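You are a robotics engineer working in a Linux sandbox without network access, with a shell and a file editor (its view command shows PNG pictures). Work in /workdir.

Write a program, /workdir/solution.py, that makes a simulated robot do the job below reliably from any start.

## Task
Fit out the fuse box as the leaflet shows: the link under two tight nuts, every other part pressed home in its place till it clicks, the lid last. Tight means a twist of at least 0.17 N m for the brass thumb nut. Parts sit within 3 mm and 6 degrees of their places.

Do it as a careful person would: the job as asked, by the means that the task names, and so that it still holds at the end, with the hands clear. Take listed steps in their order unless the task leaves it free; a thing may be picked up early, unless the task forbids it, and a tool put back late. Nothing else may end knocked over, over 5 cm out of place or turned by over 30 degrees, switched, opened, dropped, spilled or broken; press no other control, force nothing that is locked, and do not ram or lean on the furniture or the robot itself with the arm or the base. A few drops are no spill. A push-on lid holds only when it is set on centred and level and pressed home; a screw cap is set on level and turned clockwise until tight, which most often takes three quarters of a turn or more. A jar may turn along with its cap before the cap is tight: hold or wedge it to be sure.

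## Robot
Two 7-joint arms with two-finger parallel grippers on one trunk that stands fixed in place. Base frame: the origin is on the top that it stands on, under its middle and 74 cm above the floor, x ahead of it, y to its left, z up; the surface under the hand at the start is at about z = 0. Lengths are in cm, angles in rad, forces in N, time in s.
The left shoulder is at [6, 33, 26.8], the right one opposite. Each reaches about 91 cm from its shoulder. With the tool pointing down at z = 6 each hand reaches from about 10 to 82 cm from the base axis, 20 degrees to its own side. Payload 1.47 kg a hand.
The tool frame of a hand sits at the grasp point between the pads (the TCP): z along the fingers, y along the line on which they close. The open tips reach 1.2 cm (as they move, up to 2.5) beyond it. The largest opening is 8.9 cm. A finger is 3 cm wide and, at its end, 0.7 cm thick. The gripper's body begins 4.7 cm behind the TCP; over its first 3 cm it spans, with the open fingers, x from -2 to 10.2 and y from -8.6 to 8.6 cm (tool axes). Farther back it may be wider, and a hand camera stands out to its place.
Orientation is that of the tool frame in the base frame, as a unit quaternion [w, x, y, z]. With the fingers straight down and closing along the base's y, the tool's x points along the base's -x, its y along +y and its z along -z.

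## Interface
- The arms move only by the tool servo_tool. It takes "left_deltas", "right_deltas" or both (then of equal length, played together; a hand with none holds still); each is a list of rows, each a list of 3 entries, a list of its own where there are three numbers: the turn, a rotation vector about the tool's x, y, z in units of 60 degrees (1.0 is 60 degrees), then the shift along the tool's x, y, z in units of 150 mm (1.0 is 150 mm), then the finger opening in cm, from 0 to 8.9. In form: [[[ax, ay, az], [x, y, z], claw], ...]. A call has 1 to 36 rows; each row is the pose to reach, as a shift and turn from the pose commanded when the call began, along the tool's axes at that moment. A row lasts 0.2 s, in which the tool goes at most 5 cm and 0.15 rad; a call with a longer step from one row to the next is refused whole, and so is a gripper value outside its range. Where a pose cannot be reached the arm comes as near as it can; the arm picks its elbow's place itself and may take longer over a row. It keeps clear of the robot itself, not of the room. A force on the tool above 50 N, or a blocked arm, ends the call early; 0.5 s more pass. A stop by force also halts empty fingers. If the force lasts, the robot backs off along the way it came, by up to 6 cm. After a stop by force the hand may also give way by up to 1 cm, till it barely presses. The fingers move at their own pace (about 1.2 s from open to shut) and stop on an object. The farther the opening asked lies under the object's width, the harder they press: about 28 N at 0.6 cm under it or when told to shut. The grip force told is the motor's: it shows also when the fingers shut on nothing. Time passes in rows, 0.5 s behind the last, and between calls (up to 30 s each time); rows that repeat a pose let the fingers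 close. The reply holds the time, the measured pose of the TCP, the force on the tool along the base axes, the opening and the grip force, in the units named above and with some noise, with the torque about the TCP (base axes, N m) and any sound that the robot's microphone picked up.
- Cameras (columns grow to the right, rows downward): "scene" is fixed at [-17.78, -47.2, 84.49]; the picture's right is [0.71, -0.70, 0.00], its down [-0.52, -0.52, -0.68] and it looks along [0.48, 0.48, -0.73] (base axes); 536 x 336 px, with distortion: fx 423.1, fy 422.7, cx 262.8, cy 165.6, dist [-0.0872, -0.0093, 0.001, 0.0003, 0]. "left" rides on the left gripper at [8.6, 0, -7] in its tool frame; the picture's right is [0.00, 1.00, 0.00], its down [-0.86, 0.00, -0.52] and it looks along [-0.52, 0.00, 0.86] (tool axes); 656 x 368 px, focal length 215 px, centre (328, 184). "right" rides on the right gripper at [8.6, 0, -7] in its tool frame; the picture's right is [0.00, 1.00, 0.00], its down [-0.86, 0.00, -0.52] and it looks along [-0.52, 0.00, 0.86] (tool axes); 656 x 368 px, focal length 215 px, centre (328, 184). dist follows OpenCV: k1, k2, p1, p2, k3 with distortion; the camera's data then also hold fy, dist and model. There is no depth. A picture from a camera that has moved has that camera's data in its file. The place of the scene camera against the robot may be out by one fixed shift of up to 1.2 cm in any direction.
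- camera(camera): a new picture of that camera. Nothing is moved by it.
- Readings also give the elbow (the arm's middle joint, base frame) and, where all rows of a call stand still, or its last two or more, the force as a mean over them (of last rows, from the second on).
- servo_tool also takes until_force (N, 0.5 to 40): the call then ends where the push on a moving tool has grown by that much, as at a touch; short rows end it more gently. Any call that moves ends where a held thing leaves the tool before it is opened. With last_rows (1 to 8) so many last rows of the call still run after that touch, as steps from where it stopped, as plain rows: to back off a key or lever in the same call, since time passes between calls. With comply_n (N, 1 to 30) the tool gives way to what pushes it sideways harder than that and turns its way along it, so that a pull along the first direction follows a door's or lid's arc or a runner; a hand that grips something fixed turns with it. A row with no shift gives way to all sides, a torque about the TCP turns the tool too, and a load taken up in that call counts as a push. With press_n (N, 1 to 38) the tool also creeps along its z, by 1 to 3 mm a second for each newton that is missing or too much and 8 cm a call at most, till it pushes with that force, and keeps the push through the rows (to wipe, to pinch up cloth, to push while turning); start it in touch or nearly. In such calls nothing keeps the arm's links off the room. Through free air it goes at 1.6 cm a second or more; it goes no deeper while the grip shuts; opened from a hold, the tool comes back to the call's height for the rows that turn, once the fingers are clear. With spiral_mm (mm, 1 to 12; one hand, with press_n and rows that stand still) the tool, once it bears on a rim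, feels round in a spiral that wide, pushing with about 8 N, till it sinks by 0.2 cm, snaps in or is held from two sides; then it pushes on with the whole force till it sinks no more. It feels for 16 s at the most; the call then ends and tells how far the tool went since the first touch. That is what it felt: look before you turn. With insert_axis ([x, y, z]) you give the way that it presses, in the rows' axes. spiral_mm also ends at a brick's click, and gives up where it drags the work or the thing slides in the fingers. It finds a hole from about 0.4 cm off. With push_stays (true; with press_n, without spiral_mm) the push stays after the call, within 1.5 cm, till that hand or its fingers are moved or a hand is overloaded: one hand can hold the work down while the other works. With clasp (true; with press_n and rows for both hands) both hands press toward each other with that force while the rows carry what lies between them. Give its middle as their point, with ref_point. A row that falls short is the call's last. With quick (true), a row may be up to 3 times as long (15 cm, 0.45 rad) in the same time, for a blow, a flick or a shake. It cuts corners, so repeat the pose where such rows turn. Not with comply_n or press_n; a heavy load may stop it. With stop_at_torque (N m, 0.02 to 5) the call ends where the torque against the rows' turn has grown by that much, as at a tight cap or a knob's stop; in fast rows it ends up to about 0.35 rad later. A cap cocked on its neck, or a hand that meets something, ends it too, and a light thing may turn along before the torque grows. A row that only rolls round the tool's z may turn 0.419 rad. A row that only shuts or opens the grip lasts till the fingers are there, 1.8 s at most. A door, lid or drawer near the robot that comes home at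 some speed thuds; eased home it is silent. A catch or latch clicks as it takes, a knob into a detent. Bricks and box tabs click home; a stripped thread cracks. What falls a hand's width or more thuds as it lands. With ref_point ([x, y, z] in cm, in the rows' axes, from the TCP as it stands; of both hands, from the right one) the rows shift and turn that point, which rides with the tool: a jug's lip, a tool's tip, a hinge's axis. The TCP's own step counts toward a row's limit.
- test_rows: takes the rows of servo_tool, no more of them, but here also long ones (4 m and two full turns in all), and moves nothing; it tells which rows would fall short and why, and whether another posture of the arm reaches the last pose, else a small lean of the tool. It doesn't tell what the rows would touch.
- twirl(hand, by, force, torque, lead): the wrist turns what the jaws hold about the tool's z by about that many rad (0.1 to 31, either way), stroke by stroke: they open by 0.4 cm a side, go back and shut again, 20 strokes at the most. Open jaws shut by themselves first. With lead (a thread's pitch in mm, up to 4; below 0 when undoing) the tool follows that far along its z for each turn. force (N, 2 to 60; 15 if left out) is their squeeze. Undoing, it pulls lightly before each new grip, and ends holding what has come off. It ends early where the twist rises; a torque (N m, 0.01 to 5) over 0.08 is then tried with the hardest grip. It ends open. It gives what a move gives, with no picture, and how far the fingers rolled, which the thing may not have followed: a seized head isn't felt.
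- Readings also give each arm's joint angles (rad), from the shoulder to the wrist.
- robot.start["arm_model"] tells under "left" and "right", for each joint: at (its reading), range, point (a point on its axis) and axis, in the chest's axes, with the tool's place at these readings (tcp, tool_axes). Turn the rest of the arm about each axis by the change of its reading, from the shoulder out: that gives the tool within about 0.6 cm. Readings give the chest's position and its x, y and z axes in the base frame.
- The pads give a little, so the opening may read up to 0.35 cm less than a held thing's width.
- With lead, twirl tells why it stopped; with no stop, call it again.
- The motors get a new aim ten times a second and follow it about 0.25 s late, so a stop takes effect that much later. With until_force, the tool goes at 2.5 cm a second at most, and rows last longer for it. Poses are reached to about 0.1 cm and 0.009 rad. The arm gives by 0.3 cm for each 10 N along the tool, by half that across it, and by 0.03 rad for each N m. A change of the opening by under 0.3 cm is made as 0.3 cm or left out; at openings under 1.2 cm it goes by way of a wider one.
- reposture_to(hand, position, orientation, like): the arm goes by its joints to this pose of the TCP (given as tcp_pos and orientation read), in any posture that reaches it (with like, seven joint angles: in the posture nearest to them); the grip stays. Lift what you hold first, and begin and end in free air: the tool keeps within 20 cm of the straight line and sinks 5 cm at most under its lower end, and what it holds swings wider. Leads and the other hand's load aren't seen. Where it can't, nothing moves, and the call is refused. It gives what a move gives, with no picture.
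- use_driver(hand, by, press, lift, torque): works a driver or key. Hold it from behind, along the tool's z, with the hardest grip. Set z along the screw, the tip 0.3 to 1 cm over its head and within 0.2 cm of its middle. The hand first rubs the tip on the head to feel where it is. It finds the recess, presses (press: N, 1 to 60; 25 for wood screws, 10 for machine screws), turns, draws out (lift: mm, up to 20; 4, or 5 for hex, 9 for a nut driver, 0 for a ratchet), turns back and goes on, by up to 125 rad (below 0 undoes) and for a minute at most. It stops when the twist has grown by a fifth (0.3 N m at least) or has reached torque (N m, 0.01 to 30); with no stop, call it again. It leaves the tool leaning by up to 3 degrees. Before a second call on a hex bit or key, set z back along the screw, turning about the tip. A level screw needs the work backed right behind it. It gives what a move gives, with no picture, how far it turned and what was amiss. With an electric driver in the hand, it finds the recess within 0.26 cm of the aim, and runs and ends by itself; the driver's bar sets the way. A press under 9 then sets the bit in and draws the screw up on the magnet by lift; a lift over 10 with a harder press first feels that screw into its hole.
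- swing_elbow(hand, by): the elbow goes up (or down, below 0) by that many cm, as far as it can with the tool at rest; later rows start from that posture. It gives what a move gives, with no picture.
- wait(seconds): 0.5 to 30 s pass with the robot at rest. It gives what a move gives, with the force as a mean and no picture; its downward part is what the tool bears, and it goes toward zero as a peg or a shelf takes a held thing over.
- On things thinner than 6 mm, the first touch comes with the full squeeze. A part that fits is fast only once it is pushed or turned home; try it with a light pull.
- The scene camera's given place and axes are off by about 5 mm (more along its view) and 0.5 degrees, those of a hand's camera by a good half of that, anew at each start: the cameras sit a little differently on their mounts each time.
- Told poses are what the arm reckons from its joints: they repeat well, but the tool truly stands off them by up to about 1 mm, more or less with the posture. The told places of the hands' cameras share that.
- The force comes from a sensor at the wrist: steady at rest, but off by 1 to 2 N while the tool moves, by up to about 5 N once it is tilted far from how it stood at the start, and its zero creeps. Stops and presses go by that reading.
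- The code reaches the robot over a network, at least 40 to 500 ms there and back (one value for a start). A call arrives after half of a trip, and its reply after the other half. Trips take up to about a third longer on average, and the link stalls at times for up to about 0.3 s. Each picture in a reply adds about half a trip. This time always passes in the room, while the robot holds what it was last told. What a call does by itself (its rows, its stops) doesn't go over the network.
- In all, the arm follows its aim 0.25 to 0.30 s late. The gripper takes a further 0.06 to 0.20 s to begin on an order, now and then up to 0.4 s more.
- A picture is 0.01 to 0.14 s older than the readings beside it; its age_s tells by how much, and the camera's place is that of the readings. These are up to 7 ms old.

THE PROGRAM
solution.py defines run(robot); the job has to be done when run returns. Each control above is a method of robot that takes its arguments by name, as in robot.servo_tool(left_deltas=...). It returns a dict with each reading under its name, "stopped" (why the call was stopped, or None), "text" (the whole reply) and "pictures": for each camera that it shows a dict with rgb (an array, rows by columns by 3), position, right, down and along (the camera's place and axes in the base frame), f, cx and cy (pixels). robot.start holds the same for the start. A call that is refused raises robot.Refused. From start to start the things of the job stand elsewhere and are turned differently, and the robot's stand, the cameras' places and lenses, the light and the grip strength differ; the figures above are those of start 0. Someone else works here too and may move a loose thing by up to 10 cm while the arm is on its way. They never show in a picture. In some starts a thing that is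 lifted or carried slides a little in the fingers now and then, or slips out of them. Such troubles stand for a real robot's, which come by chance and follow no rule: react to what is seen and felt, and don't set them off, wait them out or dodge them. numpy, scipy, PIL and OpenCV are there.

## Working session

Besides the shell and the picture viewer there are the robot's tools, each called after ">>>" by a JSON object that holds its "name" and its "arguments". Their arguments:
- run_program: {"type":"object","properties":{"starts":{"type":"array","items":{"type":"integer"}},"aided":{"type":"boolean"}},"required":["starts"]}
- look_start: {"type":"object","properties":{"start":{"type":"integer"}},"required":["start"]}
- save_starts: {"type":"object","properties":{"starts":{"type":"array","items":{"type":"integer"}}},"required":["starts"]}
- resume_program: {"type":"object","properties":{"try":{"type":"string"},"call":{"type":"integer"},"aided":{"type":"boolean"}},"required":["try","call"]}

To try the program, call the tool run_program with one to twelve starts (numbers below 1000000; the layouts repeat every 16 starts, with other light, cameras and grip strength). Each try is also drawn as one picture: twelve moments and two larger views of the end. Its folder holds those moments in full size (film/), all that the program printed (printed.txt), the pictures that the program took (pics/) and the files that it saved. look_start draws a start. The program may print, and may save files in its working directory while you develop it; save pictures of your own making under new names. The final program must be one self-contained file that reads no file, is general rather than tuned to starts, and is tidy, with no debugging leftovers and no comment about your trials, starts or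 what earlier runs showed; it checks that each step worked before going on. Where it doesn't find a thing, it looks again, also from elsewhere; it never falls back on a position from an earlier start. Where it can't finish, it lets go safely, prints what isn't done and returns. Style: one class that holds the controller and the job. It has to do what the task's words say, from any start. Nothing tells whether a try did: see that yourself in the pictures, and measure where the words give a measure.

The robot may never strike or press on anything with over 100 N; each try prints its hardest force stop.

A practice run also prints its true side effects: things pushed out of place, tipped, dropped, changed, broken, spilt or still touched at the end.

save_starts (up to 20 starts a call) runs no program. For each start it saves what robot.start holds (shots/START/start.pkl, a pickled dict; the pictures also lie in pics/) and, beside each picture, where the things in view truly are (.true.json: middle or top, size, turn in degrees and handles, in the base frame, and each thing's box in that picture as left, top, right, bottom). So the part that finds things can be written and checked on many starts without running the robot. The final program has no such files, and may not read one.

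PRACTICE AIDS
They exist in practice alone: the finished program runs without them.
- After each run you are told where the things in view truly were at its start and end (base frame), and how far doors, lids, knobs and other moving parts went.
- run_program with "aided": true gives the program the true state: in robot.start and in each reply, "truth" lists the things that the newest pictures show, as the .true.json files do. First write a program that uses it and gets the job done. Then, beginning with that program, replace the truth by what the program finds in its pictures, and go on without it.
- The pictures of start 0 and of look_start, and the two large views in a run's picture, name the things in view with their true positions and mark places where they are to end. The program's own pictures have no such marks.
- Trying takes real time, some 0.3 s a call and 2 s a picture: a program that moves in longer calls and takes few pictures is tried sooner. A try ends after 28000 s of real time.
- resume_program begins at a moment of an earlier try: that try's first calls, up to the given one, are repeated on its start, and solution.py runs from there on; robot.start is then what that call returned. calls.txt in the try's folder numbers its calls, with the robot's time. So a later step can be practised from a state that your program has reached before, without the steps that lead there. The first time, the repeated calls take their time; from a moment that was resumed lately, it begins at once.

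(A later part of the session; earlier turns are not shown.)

View /workdir/v/hand0.png

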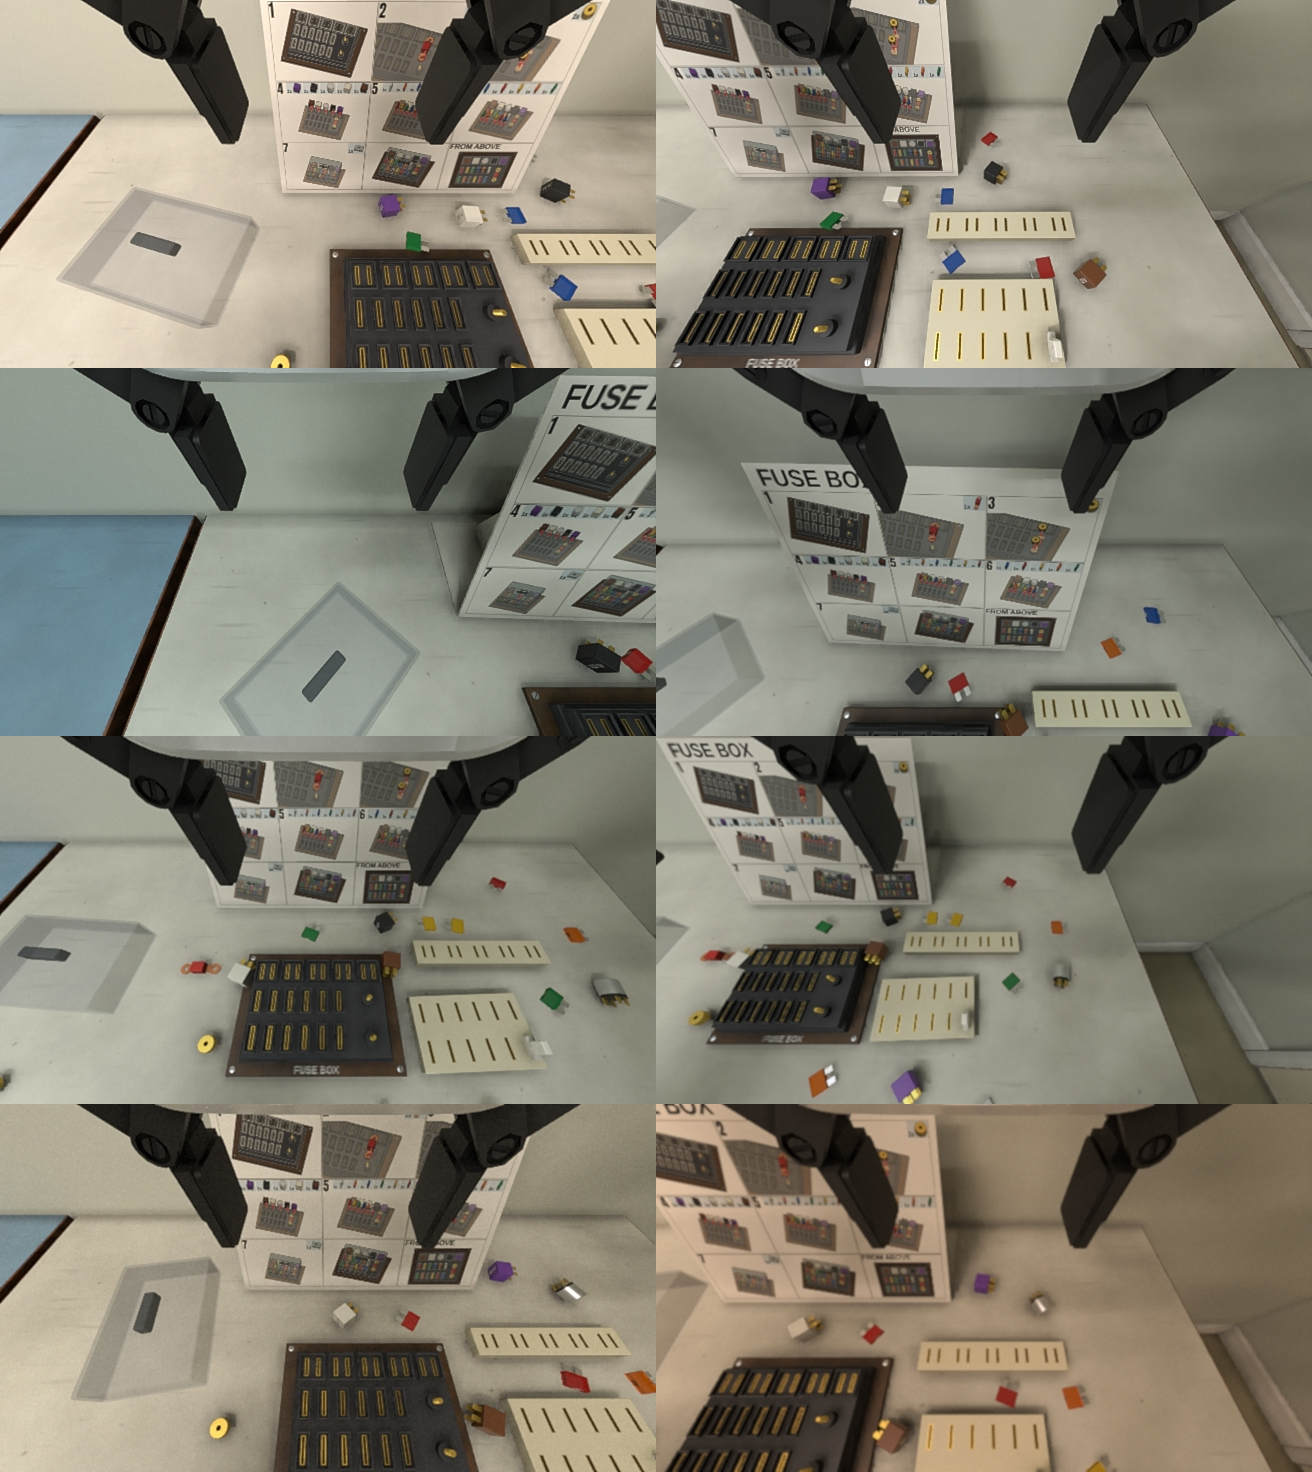

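View /workdir/v/hand1.png

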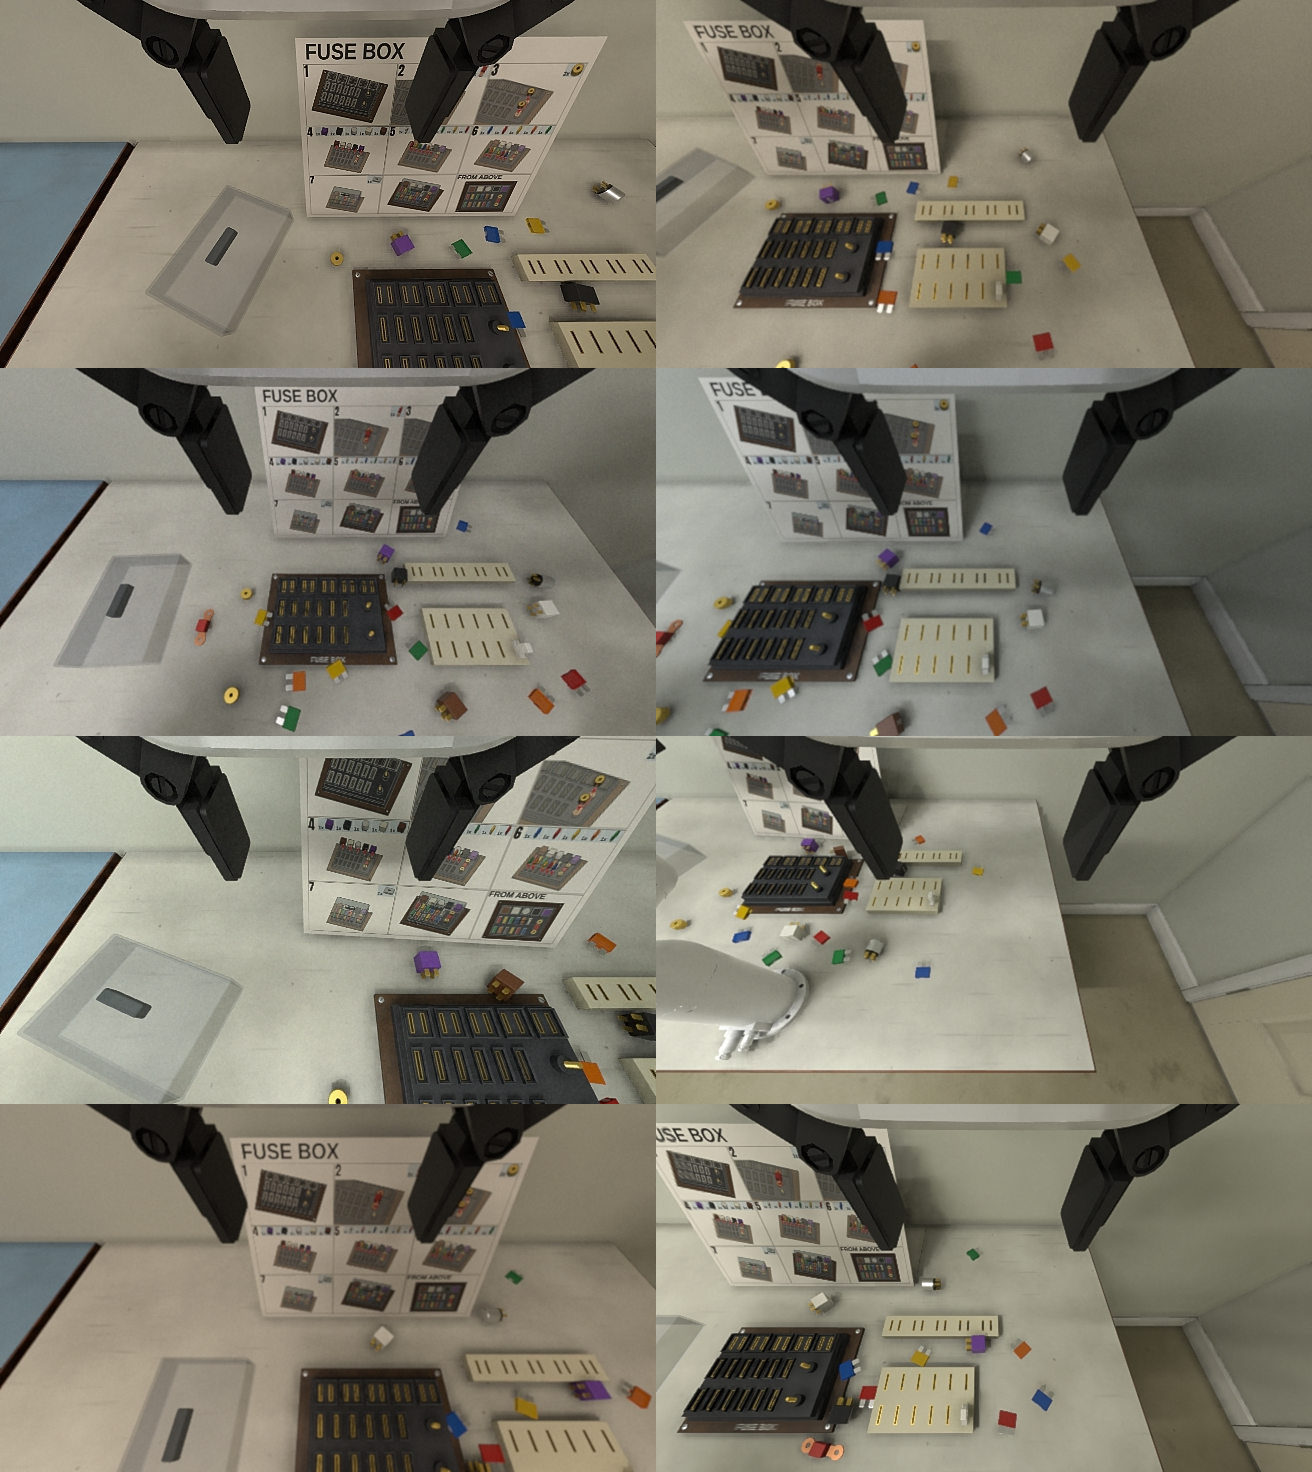

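```bash
cd /workdir; python3 - <<'E'
import pickle, numpy as np
from scipy.spatial.transform import Rotation as R
np.set_printoptions(precision=2,suppress=True,linewidth=200)
for s in range(16):
    S=pickle.load(open(f'shots/{s}/start.pkl','rb'))
    print(s,'scene',S['scene']['position'],S['scene']['f'],S['scene']['rgb'].shape, 'sh',S['arm_model']['left']['point'][0],S['arm_model']['right']['point'][0],S['chest position']) if 'scene' in S else None
    P=S['pictures']
    print(s,'scene',P['scene']['position'],P['scene']['f'],P['scene']['rgb'].shape,'sh',S['arm_model']['left']['point'][0],S['arm_model']['right']['point'][0],S['chest position'])
    for h in ['left','right']:
        q=S[h+'_orientation']; Rm=R.from_quat(q[1:]+q[:1]).as_matrix(); p=P[h]
        print('   ',h,S[h+'_tcp_pos'],q,'cam',Rm.T@(p['position']-S[h+'_tcp_pos']),Rm.T@p['along'],p['f'],p['rgb'].shape,p.get('dist'),np.array(S[h+'_joint angles']))
E
```

```text
0 scene [-17.78 -47.2   84.49] 423.1 (336, 536, 3) sh [6.0, 33.0, 0.0] [6.0, -33.0, 0.0] [-0.0, 0.01, 26.81]
    left [43.56, 15.56, 28.1] [0.0, 0.0, 1.0, 0.0] cam [ 8.59 -0.09 -6.98] [-0.52 -0.    0.86] 215.1 (368, 656, 3) None [ 0.69 -0.22 -0.24  2.11 -0.05  1.24 -2.66]
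    right [40.23, -22.9, 27.88] [0.0, 0.0, 1.0, 0.0] cam [ 8.63  0.07 -6.93] [-0.52 -0.    0.86] 215.1 (368, 656, 3) None [ 1.34 -0.66 -0.82  2.27 -0.47  1.39 -2.41]
1 scene [-10.4    0.76 121.02] 376.6 (336, 536, 3) sh [6.0, 33.0, 0.0] [6.0, -33.0, 0.0] [-0.01, 0.01, 26.79]
    left [43.4, 47.17, 27.96] [0.0, -0.001, 1.0, 0.0] cam [ 8.61  0.05 -6.98] [-0.52 -0.    0.86] 215.1 (368, 656, 3) None [-0.47 -0.26  0.1   2.16  0.03  1.24  2.76]
    right [46.27, -1.5, 34.59] [0.001, 0.0, 1.0, 0.0] cam [ 8.61 -0.02 -6.97] [-0.52 -0.    0.86] 215.1 (368, 656, 3) None [ 0.47  0.12  0.21  1.56 -0.03  1.46 -2.46]
2 scene [-16.35 -30.4  101.51] 346.4 (336, 536, 3) sh [6.0, 33.0, 0.0] [6.0, -33.0, 0.0] [-0.0, -0.02, 26.82]
    left [37.35, 11.61, 29.84] [-0.001, 0.0, 1.0, -0.001] cam [ 8.64 -0.09 -6.97] [-0.52 -0.    0.86] 215.1 (368, 656, 3) None [ 1.04 -0.37 -0.38  2.17 -0.13  1.31 -2.42]
    right [33.54, -20.25, 34.85] [0.0, 0.001, 1.0, 0.0] cam [ 8.62  0.06 -6.92] [-0.52 -0.    0.85] 215.1 (368, 656, 3) None [ 1.08 -0.68 -0.43  2.22 -0.27  1.55 -2.4 ]
3 scene [-15.2  -28.01  96.61] 420.7 (336, 536, 3) sh [6.0, 33.0, 0.0] [6.0, -33.0, 0.0] [0.0, 0.01, 26.8]
    left [42.25, 18.91, 27.73] [0.0, 0.0, 1.0, 0.0] cam [ 8.63  0.08 -6.97] [-0.52  0.    0.86] 215.1 (368, 656, 3) None [ 1.26 -0.43 -0.76  2.19 -0.3   1.28 -2.5 ]
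    right [44.16, -13.85, 29.32] [0.0, 0.0, 1.0, 0.0] cam [ 8.61 -0.06 -6.91] [-0.52  0.    0.86] 215.1 (368, 656, 3) None [ 1.47 -0.3  -0.89  2.04 -0.24  1.3  -2.48]
4 scene [  6.52  -6.6  117.85] 369.9 (336, 536, 3) sh [6.0, 33.0, 0.0] [6.0, -33.0, 0.0] [-0.0, 0.01, 26.78]
    left [46.27, -0.29, 33.96] [0.0, 0.001, 1.0, 0.0] cam [ 8.68  0.03 -6.99] [-0.52  0.    0.86] 215.1 (368, 656, 3) None [ 0.52  0.16  0.2   1.53 -0.03  1.45 -2.43]
    right [33.58, -48.79, 37.06] [0.0, 0.002, 1.0, 0.001] cam [ 8.61 -0.03 -6.94] [-0.52 -0.    0.86] 215.1 (368, 656, 3) None [-0.99 -0.56  0.32  2.12  0.17  1.57  2.43]
5 scene [ -3.8  -48.45  93.41] 358.2 (336, 536, 3) sh [6.0, 33.0, 0.0] [6.0, -33.0, 0.0] [0.01, 0.0, 26.8]
    left [31.96, 2.89, 37.08] [0.0, -0.001, 1.0, 0.0] cam [ 8.68 -0.05 -6.98] [-0.52  0.    0.86] 215.1 (368, 656, 3) None [ 0.74 -0.27  0.1   1.91  0.03  1.5  -2.31]
    right [34.48, -30.88, 34.44] [0.0, 0.0, 1.0, 0.0] cam [ 8.6   0.08 -6.93] [-0.52 -0.    0.86] 215.1 (368, 656, 3) None [ 1.16 -0.93 -0.63  2.24 -0.5   1.71 -2.47]
6 scene [ -28.95 -106.46   50.57] 416.1 (336, 536, 3) sh [6.0, 33.0, 0.0] [6.0, -33.0, 0.0] [-0.01, -0.01, 26.8]
    left [45.69, -7.66, 26.38] [0.0, -0.001, 1.0, -0.001] cam [ 8.59 -0.06 -6.98] [-0.52  0.    0.85] 215.1 (368, 656, 3) None [ 0.59  0.33  0.25  1.53 -0.08  1.29 -2.29]
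    right [6.83, -73.06, 36.54] [0.0, 0.0, 1.0, 0.0] cam [ 8.67  0.03 -6.94] [-0.52 -0.    0.86] 215.1 (368, 656, 3) None [-1.53 -0.26 -0.02  1.92 -0.01  1.48  1.59]
7 scene [ 6.63 92.26 65.44] 326.9 (336, 536, 3) sh [6.0, 33.0, 0.0] [6.0, -33.0, 0.0] [-0.0, -0.01, 26.8]
    left [45.2, 30.63, 34.19] [0.0, 0.0, 1.0, 0.0] cam [ 8.62 -0.04 -6.98] [-0.52  0.    0.86] 215.1 (368, 656, 3) None [ 1.13 -0.49 -0.83  2.   -0.36  1.49 -2.75]
    right [36.63, -13.91, 35.51] [0.0, 0.0, 1.0, 0.0] cam [ 8.67  0.08 -6.93] [-0.52  0.    0.86] 215.1 (368, 656, 3) None [ 1.03 -0.43 -0.36  2.06 -0.15  1.49 -2.44]
8 scene [ -59.29 -126.07  102.22] 423.1 (336, 536, 3) sh [6.0, 33.0, 0.0] [6.0, -33.0, 0.0] [-0.0, 0.01, 26.79]
    left [38.55, -6.91, 35.36] [0.0, 0.0, 1.0, 0.0] cam [ 8.62 -0.06 -7.02] [-0.52  0.    0.86] 215.1 (368, 656, 3) None [ 0.82  0.13  0.07  1.52 -0.01  1.49 -2.25]
    right [37.28, -47.63, 37.14] [0.0, 0.001, 1.0, -0.001] cam [ 8.62  0.01 -6.93] [-0.52  0.    0.86] 215.1 (368, 656, 3) None [-1.09 -0.51  0.47  2.04  0.22  1.56  2.47]
9 scene [  9.63 -76.59  70.47] 373.2 (336, 536, 3) sh [6.0, 33.0, 0.0] [6.0, -33.0, 0.0] [-0.0, -0.0, 26.81]
    left [33.08, 21.02, 35.47] [0.002, 0.0, 1.0, 0.0] cam [ 8.7   0.02 -6.99] [-0.52  0.    0.86] 215.1 (368, 656, 3) None [ 1.1  -0.71 -0.44  2.21 -0.28  1.58 -2.4 ]
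    right [38.03, -9.19, 32.73] [0.0, 0.001, 1.0, -0.001] cam [ 8.54 -0.01 -6.92] [-0.52  0.    0.86] 215.1 (368, 656, 3) None [ 0.79 -0.27 -0.13  2.04 -0.04  1.38 -2.47]
10 scene [ -8.6    3.92 112.34] 341.9 (336, 536, 3) sh [6.0, 33.0, 0.0] [6.0, -33.0, 0.0] [0.01, 0.01, 26.8]
    left [43.59, 15.67, 27.99] [0.0, 0.0, 1.0, 0.0] cam [ 8.71 -0.03 -6.99] [-0.52  0.    0.86] 215.1 (368, 656, 3) None [ 0.69 -0.22 -0.24  2.12 -0.05  1.24 -2.66]
    right [43.32, -27.09, 29.79] [0.001, 0.0, 1.0, 0.0] cam [ 8.61  0.   -6.95] [-0.52  0.    0.86] 215.1 (368, 656, 3) None [ 1.52 -0.81 -0.97  2.14 -0.64  1.54 -2.39]
11 scene [  0.97   4.51 117.9 ] 404.1 (336, 536, 3) sh [6.0, 33.0, 0.0] [6.0, -33.0, 0.0] [-0.0, 0.02, 26.8]
    left [46.21, 2.03, 30.36] [0.0, 0.0, 1.0, 0.0] cam [ 8.61  0.08 -6.98] [-0.52 -0.    0.86] 215.1 (368, 656, 3) None [ 0.41  0.1   0.26  1.71 -0.03  1.34 -2.47]
    right [40.98, -39.0, 35.78] [-0.001, 0.0, 1.0, 0.0] cam [ 8.64 -0.04 -6.94] [-0.52  0.    0.86] 215.1 (368, 656, 3) None [-1.07 -0.56  0.65  2.05  0.33  1.55  2.63]
12 scene [-16.9  -43.68  91.71] 421.1 (336, 536, 3) sh [6.0, 33.0, 0.0] [6.0, -33.0, 0.0] [0.01, -0.0, 26.79]
    left [38.25, 8.37, 29.79] [0.001, 0.001, 1.0, 0.0] cam [ 8.53  0.02 -6.99] [-0.52  0.    0.86] 215.1 (368, 656, 3) None [ 0.83 -0.25 -0.16  2.1  -0.04  1.29 -2.45]
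    right [40.24, -22.88, 29.91] [0.001, 0.001, 1.0, 0.0] cam [ 8.65 -0.05 -6.92] [-0.52  0.    0.85] 215.1 (368, 656, 3) None [ 1.34 -0.66 -0.8   2.21 -0.46  1.44 -2.41]
13 scene [ 8.32 85.59 76.69] 364.8 (336, 536, 3) sh [6.0, 33.0, 0.0] [6.0, -33.0, 0.0] [-0.01, -0.01, 26.8]
    left [43.93, 14.59, 28.06] [0.0, 0.0, 1.0, 0.0] cam [ 8.6  -0.1  -6.98] [-0.52 -0.    0.86] 215.1 (368, 656, 3) None [ 0.7  -0.19 -0.23  2.09 -0.04  1.24 -2.65]
    right [34.33, -18.66, 36.63] [-0.001, -0.001, 1.0, -0.001] cam [ 8.66  0.03 -6.92] [-0.52  0.    0.86] 215.1 (368, 656, 3) None [ 1.1  -0.61 -0.43  2.13 -0.24  1.58 -2.4 ]
14 scene [12.41 92.37 68.2 ] 337.2 (336, 536, 3) sh [6.0, 33.0, 0.0] [6.0, -33.0, 0.0] [-0.01, 0.02, 26.81]
    left [38.21, 8.61, 34.86] [0.001, 0.0, 1.0, -0.001] cam [ 8.58  0.07 -6.98] [-0.52 -0.    0.86] 215.1 (368, 656, 3) None [ 0.83 -0.26 -0.16  1.96 -0.04  1.43 -2.46]
    right [38.54, -25.57, 31.1] [0.001, 0.0, 1.0, 0.0] cam [ 8.61 -0.06 -6.93] [-0.52 -0.    0.86] 215.1 (368, 656, 3) None [ 1.28 -0.76 -0.74  2.24 -0.49  1.52 -2.42]
15 scene [-28.38 -41.89  91.78] 423.1 (336, 536, 3) sh [6.0, 33.0, 0.0] [6.0, -33.0, 0.0] [0.0, -0.0, 26.79]
    left [38.2, 8.52, 30.57] [0.0, 0.0, 1.0, 0.0] cam [ 8.54  0.02 -6.97] [-0.52 -0.    0.86] 215.1 (368, 656, 3) None [ 0.83 -0.26 -0.16  2.08 -0.04  1.31 -2.45]
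    right [40.96, -21.51, 30.92] [0.001, 0.0, 1.0, -0.001] cam [ 8.66 -0.04 -6.92] [-0.52 -0.    0.86] 215.1 (368, 656, 3) None [ 1.38 -0.61 -0.81  2.16 -0.43  1.45 -2.42]
```

```bash
mkdir -p /workdir/dev; cd /workdir; cat > dev/base0.py <<'E'
import numpy as np, time, pickle
from scipy.spatial.transform import Rotation as Rot
def rotm(v): return Rot.from_rotvec(v).as_matrix()
DOWN=np.diag([-1.,1,-1])
def down(yaw=0,pitch=0): return rotm([0,0,np.radians(yaw)])@rotm([0,-np.radians(pitch),0])@DOWN
def quat(R):
    q=Rot.from_matrix(R).as_quat(); return [float(q[3]),*map(float,q[:3])]
class B:
    def __init__(s,robot):
        s.r=robot; s.last=robot.start; s.claw={'left':8.9,'right':8.9}; s.log=[]
    def pose(s,h):
        q=s.last[h+'_orientation']; return np.array(s.last[h+'_tcp_pos']),Rot.from_quat(list(q[1:])+[q[0]]).as_matrix()
    def move(s,h,p,R=None,claw=None,step=4.0,hold=0,**kw):
        p0,R0=s.pose(h)
        if R is None: R=R0
        if claw is not None: s.claw[h]=claw
        d=R0.T@(np.array(p,float)-p0); w=Rot.from_matrix(R0.T@R).as_rotvec()
        n=int(max(1,np.ceil(np.linalg.norm(d)/step),np.ceil(np.linalg.norm(w)/0.14)))
        rows=[[list(w*k/n/np.radians(60)),list(d*k/n/15),s.claw[h]] for k in range(1,n+1)]
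        rows+=[rows[-1]]*hold
        t=time.time()
        s.last=s.r.servo_tool(**{h+'_deltas':rows},**kw)
        print('move',h,np.round(p,2),'->',s.last[h+'_tcp_pos'],s.last['stopped'],'t',s.last['time'],'real',round(time.time()-t,2),list(s.last.get('pictures',{})))
        return s.last
    def shot(s,h,name):
        t=time.time()
        r=s.r.camera(camera=h); 
        print('cam',name,round(time.time()-t,2))
        s.log.append((name,h,r)); pickle.dump(s.log,open('log.pkl','wb'))
        return r
E
cat dev/base0.py > solution.py; cat >> solution.py <<'E'
def run(robot):
    b=B(robot)
    print([m for m in dir(robot) if not m.startswith('_')])
    r=b.move('left',[35,35,28]); print(r['text']); print(r.keys())
    b.move('right',[49,-12,10],down())
    r=b.shot('right','above'); print(r['text']); print(r.keys())
    b.move('right',[52,-12,11],down(0,20))
    b.shot('right','above2')
    b.move('right',[52,2,11],down(0,20))
    b.shot('right','l8')
    b.move('right',[52,16,11],down(0,20))
    b.shot('right','l7')
    b.move('right',[56,16,20],down(0,25))
    b.shot('right','l4')
    b.move('right',[56,2,20],down(0,25))
    b.shot('right','l5')
    b.move('right',[56,-12,20],down(0,25))
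    b.shot('right','l6')
    b.move('right',[59,-5,29],down(0,25))
    b.shot('right','l3')
    b.move('right',[44,5,16],down(0,-30))
    b.shot('right','box')
    b.move('right',[36,5,12],down(0,0))
    b.shot('right','box2')
    b.move('right',[31,-26,9],down(0,0))
    b.shot('right','puller')
    b.move('right',[49,-8,7],down(0,0))
    b.shot('right','relay')
    t=time.time()
    r=robot.reposture_to(hand='right',position=[30,-20,25],orientation=quat(down(90)));print(r['text'],time.time()-t)
    t=time.time()
    r=robot.test_rows(right_deltas=[[[0,0,0],[0,0,1],8]]);print(r,time.time()-t)
E
```

```text
(no output)
```

>>> {"name": "run_program", "arguments": {"starts": [0], "aided": true}}

```text
start 0: the program ran to its end; ended at 44 s after 27 calls; force stops 0; side effects: none; picture: runs/002_start0/film.png
truly, at the start (base frame, cm): copper link middle [18.3, 30.5, 0.8], turned -32.0 degrees; brass thumb nut middle [29.8, 21.4, 0.8], turned -161.0 degrees; brass thumb nut middle [26.3, 45.8, 0.8], turned -143.0 degrees; brown relay middle [36.9, -38.3, 1.4], turned -52.0 degrees; white relay middle [49.0, -8.0, 1.4], turned -95.0 degrees; round flasher middle [18.2, -20.5, 1.4], turned -172.0 degrees; black relay middle [53.7, -25.0, 1.4], turned -124.0 degrees; purple relay middle [51.0, 4.8, 1.4], turned -80.0 degrees; red fuse middle [37.5, -31.3, 0.5], turned 98.0 degrees; yellow fuse middle [15.6, -12.3, 0.5], turned -18.0 degrees; green fuse middle [20.5, -5.8, 0.5], turned -5.0 degrees; blue fuse middle [49.7, -15.7, 0.5], turned 91.0 degrees; orange fuse middle [17.8, 6.5, 0.5], turned -134.0 degrees; green fuse middle [44.9, 1.6, 1.0], turned 0.0 degrees; yellow fuse middle [13.6, -3.4, 0.5], turned -142.0 degrees; red fuse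 middle [62.9, -24.5, 0.5], turned -133.0 degrees
truly, at the end (base frame, cm): copper link middle [18.3, 30.5, 0.8], turned -32.0 degrees; brass thumb nut middle [29.8, 21.4, 0.8], turned -161.0 degrees; brass thumb nut middle [26.3, 45.8, 0.8], turned -143.0 degrees; brown relay middle [36.9, -38.3, 1.4], turned -52.0 degrees; white relay middle [49.0, -8.0, 1.4], turned -95.0 degrees; round flasher middle [18.2, -20.5, 1.4], turned -172.0 degrees; black relay middle [53.7, -25.0, 1.4], turned -124.0 degrees; purple relay middle [51.0, 4.8, 1.4], turned -80.0 degrees; red fuse middle [37.5, -31.3, 0.5], turned 98.0 degrees; yellow fuse middle [15.6, -12.3, 0.5], turned -18.0 degrees; green fuse middle [20.5, -5.8, 0.5], turned -5.0 degrees; blue fuse middle [49.7, -15.7, 0.5], turned 91.0 degrees; orange fuse middle [17.8, 6.5, 0.5], turned -134.0 degrees; green fuse middle [44.9, 1.6, 1.0], turned 0.0 degrees; orange fuse middle [19.8, -42.1, 0.5], turned 125.0 degrees; yellow fuse middle [13.6, -3.4, 0.5], turned -142.0 degrees
right_gripper_width: 8.88
right_gripper_force: 0.0
right_joint angles: [-0.4, -0.955, 0.656, 2.553, 0.522, 1.447, 1.517]
right_elbow: [-12.59, -21.71, 47.1]
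chest position: [-0.0, 0.01, 26.81]
chest axes: [[1.0, 0.0, 0.0], [0.0, 1.0, 0.0], [0.0, 0.0, 1.0]] 1.7258520126342773
{'stopped': None, 'text': 'every row is in reach', 'every row is in reach': '', 'truth': [{'name': 'copper link', 'centre': [18.3, 30.5, 0.8], 'size': [1.9, 6.9, 1.6], 'yaw': -32.0, 'tilt': 0, 'foot_top_z': [0.0, 1.6]}, {'name': 'brass thumb nut', 'centre': [29.8, 21.4, 0.8], 'size': [2.3, 2.2, 1.5], 'yaw': -161.0, 'tilt': 0, 'foot_top_z': [0.0, 1.5]}, {'name': 'brass thumb nut', 'centre': [26.3, 45.8, 0.8], 'size': [2.3, 2.2, 1.5], 'yaw': -143.0, 'tilt': 0, 'foot_top_z': [0.0, 1.5]}, {'name': 'white relay', 'centre': [49.0, -8.0, 1.4], 'size': [2.8, 2.8, 3.7], 'yaw': -95.0, 'tilt': 90, 'foot_top_z': [0.0, 2.8]}, {'name': 'round flasher', 'centre': [18.2, -20.5, 1.4], 'size': [2.8, 2.8, 4.0], 'yaw': -172.0, 'tilt': 91, 'foot_top_z': [-0.1, 2.9]}, {'name': 'black relay', 'centre': [53.7, -25.0, 1.4], 'size': [2.8, 2.8, 3.7], 'yaw': -124.0, 'tilt': 90, 'foot_top_z': [0.0, 2.8]}, {'name': 'purple relay', 'centre': [51.0, 4.8, 1.4], 'size': [2.8, 2.8, 3.7], 'yaw': -80.0, 'tilt': 90, 'foot_top_z': [0.0, 2.8]}, {'name': 'red fuse', 'centre': [37.5, -31.3, 0.5], 'size': [0.9, 2.9, 3.4], 'yaw': 98.0, 'tilt': 90, 'foot_top_z': [0.0, 0.9]}, {'name': 'yellow fuse', 'centre': [15.6, -12.3, 0.5], 'size': [0.9, 2.9, 3.4], 'yaw': -18.0, 'tilt': 90, 'foot_top_z': [0.0, 0.9]}, {'name': 'green fuse', 'centre': [20.5, -5.8, 0.5], 'size': [0.9, 2.9, 3.4], 'yaw': -5.0, 'tilt': 90, 'foot_top_z': [0.0, 0.9]}, {'name': 'blue fuse', 'centre': [49.7, -15.7, 0.5], 'size': [0.9, 2.9, 3.4], 'yaw': 91.0, 'tilt': 90, 'foot_top_z': [0.0, 0.9]}, {'name': 'orange fuse', 'centre': [17.8, 6.5, 0.5], 'size': [0.9, 2.9, 3.4], 'yaw': -134.0, 'tilt': 90, 'foot_top_z': [0.0, 0.9]}, {'name': 'green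 fuse', 'centre': [44.9, 1.6, 1.0], 'size': [0.9, 2.9, 3.4], 'yaw': 0.0, 'tilt': 95, 'foot_top_z': [0.0, 1.9]}, {'name': 'yellow fuse', 'centre': [13.6, -3.4, 0.5], 'size': [0.9, 2.9, 3.4], 'yaw': -142.0, 'tilt': 90, 'foot_top_z': [0.0, 0.9]}, {'name': 'red fuse', 'centre': [62.9, -24.5, 0.5], 'size': [0.9, 2.9, 3.4], 'yaw': -133.0, 'tilt': 90, 'foot_top_z': [0.0, 0.9]}, {'name': 'blue fuse', 'centre': [39.0, -17.9, 0.5], 'size': [0.9, 2.9, 3.4], 'yaw': 39.0, 'tilt': 90, 'foot_top_z': [0.0, 0.9]}], 'pictures': {}} 0.2577488422393799
```

```bash
cd /workdir; ls; ls -R tries* | head -80
```

```text
dev
pics
runs
shots
solution.py
start0
vls: cannot access 'tries*': No such file or directory
```

```bash
cd /workdir; ls -R runs | head -90; cut -c1-300 runs/002_start0/printed.txt | head -90; cat runs/002_start0/calls.txt | cut -c1-200 | head
```

```text
runs:
002_start0

runs/002_start0:
calls.txt
film
film.png
log.pkl
pics
printed.txt
solution.py

runs/002_start0/film:
00_0s.png
01_5s.png
02_5s.png
03_11s.png
04_16s.png
05_21s.png
06_21s.png
07_26s.png
08_33s.png
09_44s.png
10_44s.png
11_44s.png

runs/002_start0/pics:
000_left.json
000_left.png
000_right.json
000_right.png
000_scene.json
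000_scene.png
004_right.json
004_right.png
006_right.json
006_right.png
008_right.json
008_right.png
011_right.json
011_right.png
013_right.json
013_right.png
016_right.json
016_right.png
018_right.json
018_right.png
021_right.json
021_right.png
024_right.json
024_right.png
026_right.json
026_right.png
029_right.json
029_right.png
031_right.json
031_right.png
['Refused', 'start']
move left [35 35 28] -> [35.08, 34.93, 28.08] None t 2.8 real 0.66 []
time: 2.8
left_tcp_pos: [35.08, 34.93, 28.08]
left_orientation: [0.0, 0.0, 1.0, 0.0]
left_wrist_force: [0.1, 0.1, 0.1]
left_moment: [0.0, 0.01, 0.0]
left_gripper_width: 8.88
left_gripper_force: 0.1
left_joint angles: [0.487, -0.724, -0.414, 2.449, -0.274, 1.381, -2.92]
left_elbow: [-7.0, 42.3, 51.91]
right_tcp_pos: [40.23, -22.9, 27.88]
right_orientation: [0.0, 0.0, 1.0, 0.0]
right_wrist_force: [0.1, 0.0, -0.2]
right_moment: [0.0, 0.01, 0.0]
right_gripper_width: 8.88
right_gripper_force: 0.0
right_joint angles: [1.339, -0.663, -0.819, 2.269, -0.475, 1.386, -2.409]
right_elbow: [6.2, -48.71, 52.11]
left joints allow a turn about the tool's z of: [1.396, -6.283]
chest position: [-0.0, 0.01, 26.81]
chest axes: [[1.0, 0.0, 0.0], [0.0, 1.0, 0.0], [0.0, 0.0, 1.0]]
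dict_keys(['stopped', 'text', 'time', 'left_tcp_pos', 'left_orientation', 'left_wrist_force', 'left_moment', 'left_gripper_width', 'left_gripper_force', 'left_joint angles', 'left_elbow', 'right_tcp_pos', 'right_orientation', 'right_wrist_force', 'right_moment', 'right_gripper_width', 'right_gripper
move right [ 49 -12  10] -> [49.0, -11.96, 9.96] None t 5.4 real 0.59 []
cam above 0.57
taken
dict_keys(['stopped', 'text', 'taken', 'truth', 'pictures'])
move right [ 52 -12  11] -> [52.06, -12.03, 11.11] None t 7.7 real 0.42 []
cam above2 0.42
move right [52  2 11] -> [52.02, 1.95, 10.96] None t 10.3 real 0.47 []
cam l8 0.37
move right [52 16 11] -> [51.91, 16.05, 11.02] None t 12.9 real 0.52 []
cam l7 0.4
move right [56 16 20] -> [56.06, 16.0, 19.95] None t 15.4 real 0.44 []
cam l4 0.35
move right [56  2 20] -> [55.92, 1.99, 19.99] None t 18.1 real 0.54 []
cam l5 0.36
move right [ 56 -12  20] -> [56.08, -12.06, 19.89] None t 20.6 real 0.48 []
cam l6 0.37
move right [59 -5 29] -> [59.01, -5.0, 29.04] None t 23.1 real 0.54 []
cam l3 0.35
move right [44  5 16] -> [44.03, 4.99, 16.03] None t 26.4 real 0.63 []
cam box 0.51
move right [36  5 12] -> [36.0, 4.99, 11.94] None t 29.1 real 0.49 []
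cam box2 0.41
move right [ 31 -26   9] -> [30.89, -25.94, 9.02] None t 32.6 real 0.69 []
cam puller 0.5
move right [49 -8  7] -> [49.04, -8.17, 7.04] None t 36.7 real 0.76 []
cam relay 0.39
time: 43.6
left_tcp_pos: [35.08, 34.95, 28.05]
left_orientation: [0.0, 0.0, 1.0, 0.0]
left_wrist_force: [0.0, 0.0, 0.0]
left_moment: [0.02, -0.01, 0.01]
left_gripper_width: 8.88
left_gripper_force: 0.0
left_joint angles: [0.487, -0.724, -0.415, 2.45, -0.276, 1.379, -2.92]
left_elbow: [-7.0, 42.3, 51.91]
right_tcp_pos: [30.04, -20.02, 24.97]
right_orientation: [0.001, 0.709, -0.705, 0.002]
right_wrist_force: [0.1, 0.2, 0.0]
right_moment: [-0.03, 0.02, 0.02]
right_gripper_width: 8.88
right_gripper_force: 0.0
right_joint angles: [-0.4, -0.955, 0.656, 2.553, 0.522, 1.447, 1.517]
right_elbow: [-12.59, -21.71, 47.1]
chest position: [-0.0, 0.01, 26.81]
chest axes: [[1.0, 0.0, 0.0], [0.0, 1.0, 0.0], [0.0, 0.0, 1.0]] 1.7258520126342773
{'stopped': None, 'text': 'every row is in reach', 'every row is in reach': '', 'truth': [{'name': 'copper link', 'centre': [18.3, 30.5, 0.8], 'size': [1.9, 6.9, 1.6], 'yaw': -32.0, 'tilt': 0, 'foot_top_z': [0.0, 1.6]}, {'name': 'brass thumb nut', 'centre': [29.8, 21.4, 0.8], 'size': [2.3, 2.2, 1.5]
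1 2.8 s servo_tool
2 5.4 s servo_tool
3 5.8 s camera
4 7.7 s servo_tool
5 8.2 s camera
6 10.3 s servo_tool
7 10.8 s camera
8 12.9 s servo_tool
9 13.4 s camera
10 15.4 s servo_tool
```

```bash
cd /workdir; cat > dev/mont.py <<'E'
import sys, numpy as np, cv2
def mont(imgs,path,cols=2,scale=1.0,rot=True,labels=None):
    out=[]
    for i,im in enumerate(imgs):
        im=np.ascontiguousarray(im[::-1,::-1] if rot else im)
        if scale!=1: im=cv2.resize(im,None,fx=scale,fy=scale,interpolation=cv2.INTER_CUBIC if scale>1 else cv2.INTER_AREA)
        if labels: cv2.putText(im,str(labels[i]),(3,14),cv2.FONT_HERSHEY_SIMPLEX,0.45,(255,0,255),1,cv2.LINE_AA)
        out.append(im)
    h=max(i.shape[0] for i in out); w=max(i.shape[1] for i in out)
    rows=(len(out)+cols-1)//cols
    W=np.zeros((rows*h,cols*w,3),np.uint8)
    for k,im in enumerate(out): W[k//cols*h:k//cols*h+im.shape[0],k%cols*w:k%cols*w+im.shape[1]]=im
    cv2.imwrite(path,W[...,::-1])
E
python3 - <<'E'
import sys; sys.path.insert(0,'dev')
from mont import *
import pickle
L=pickle.load(open('runs/002_start0/log.pkl','rb'))
D={n:r['pictures'][h]['rgb'] for n,h,r in L}
mont([D[k] for k in ['above2','l8','l7','l4','l5','l6']],'v/a.png',2,1.3)
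mont([D[k] for k in ['box','box2','puller','relay']],'v/b.png',2,1.4)
E
```

```text
(no output)
```

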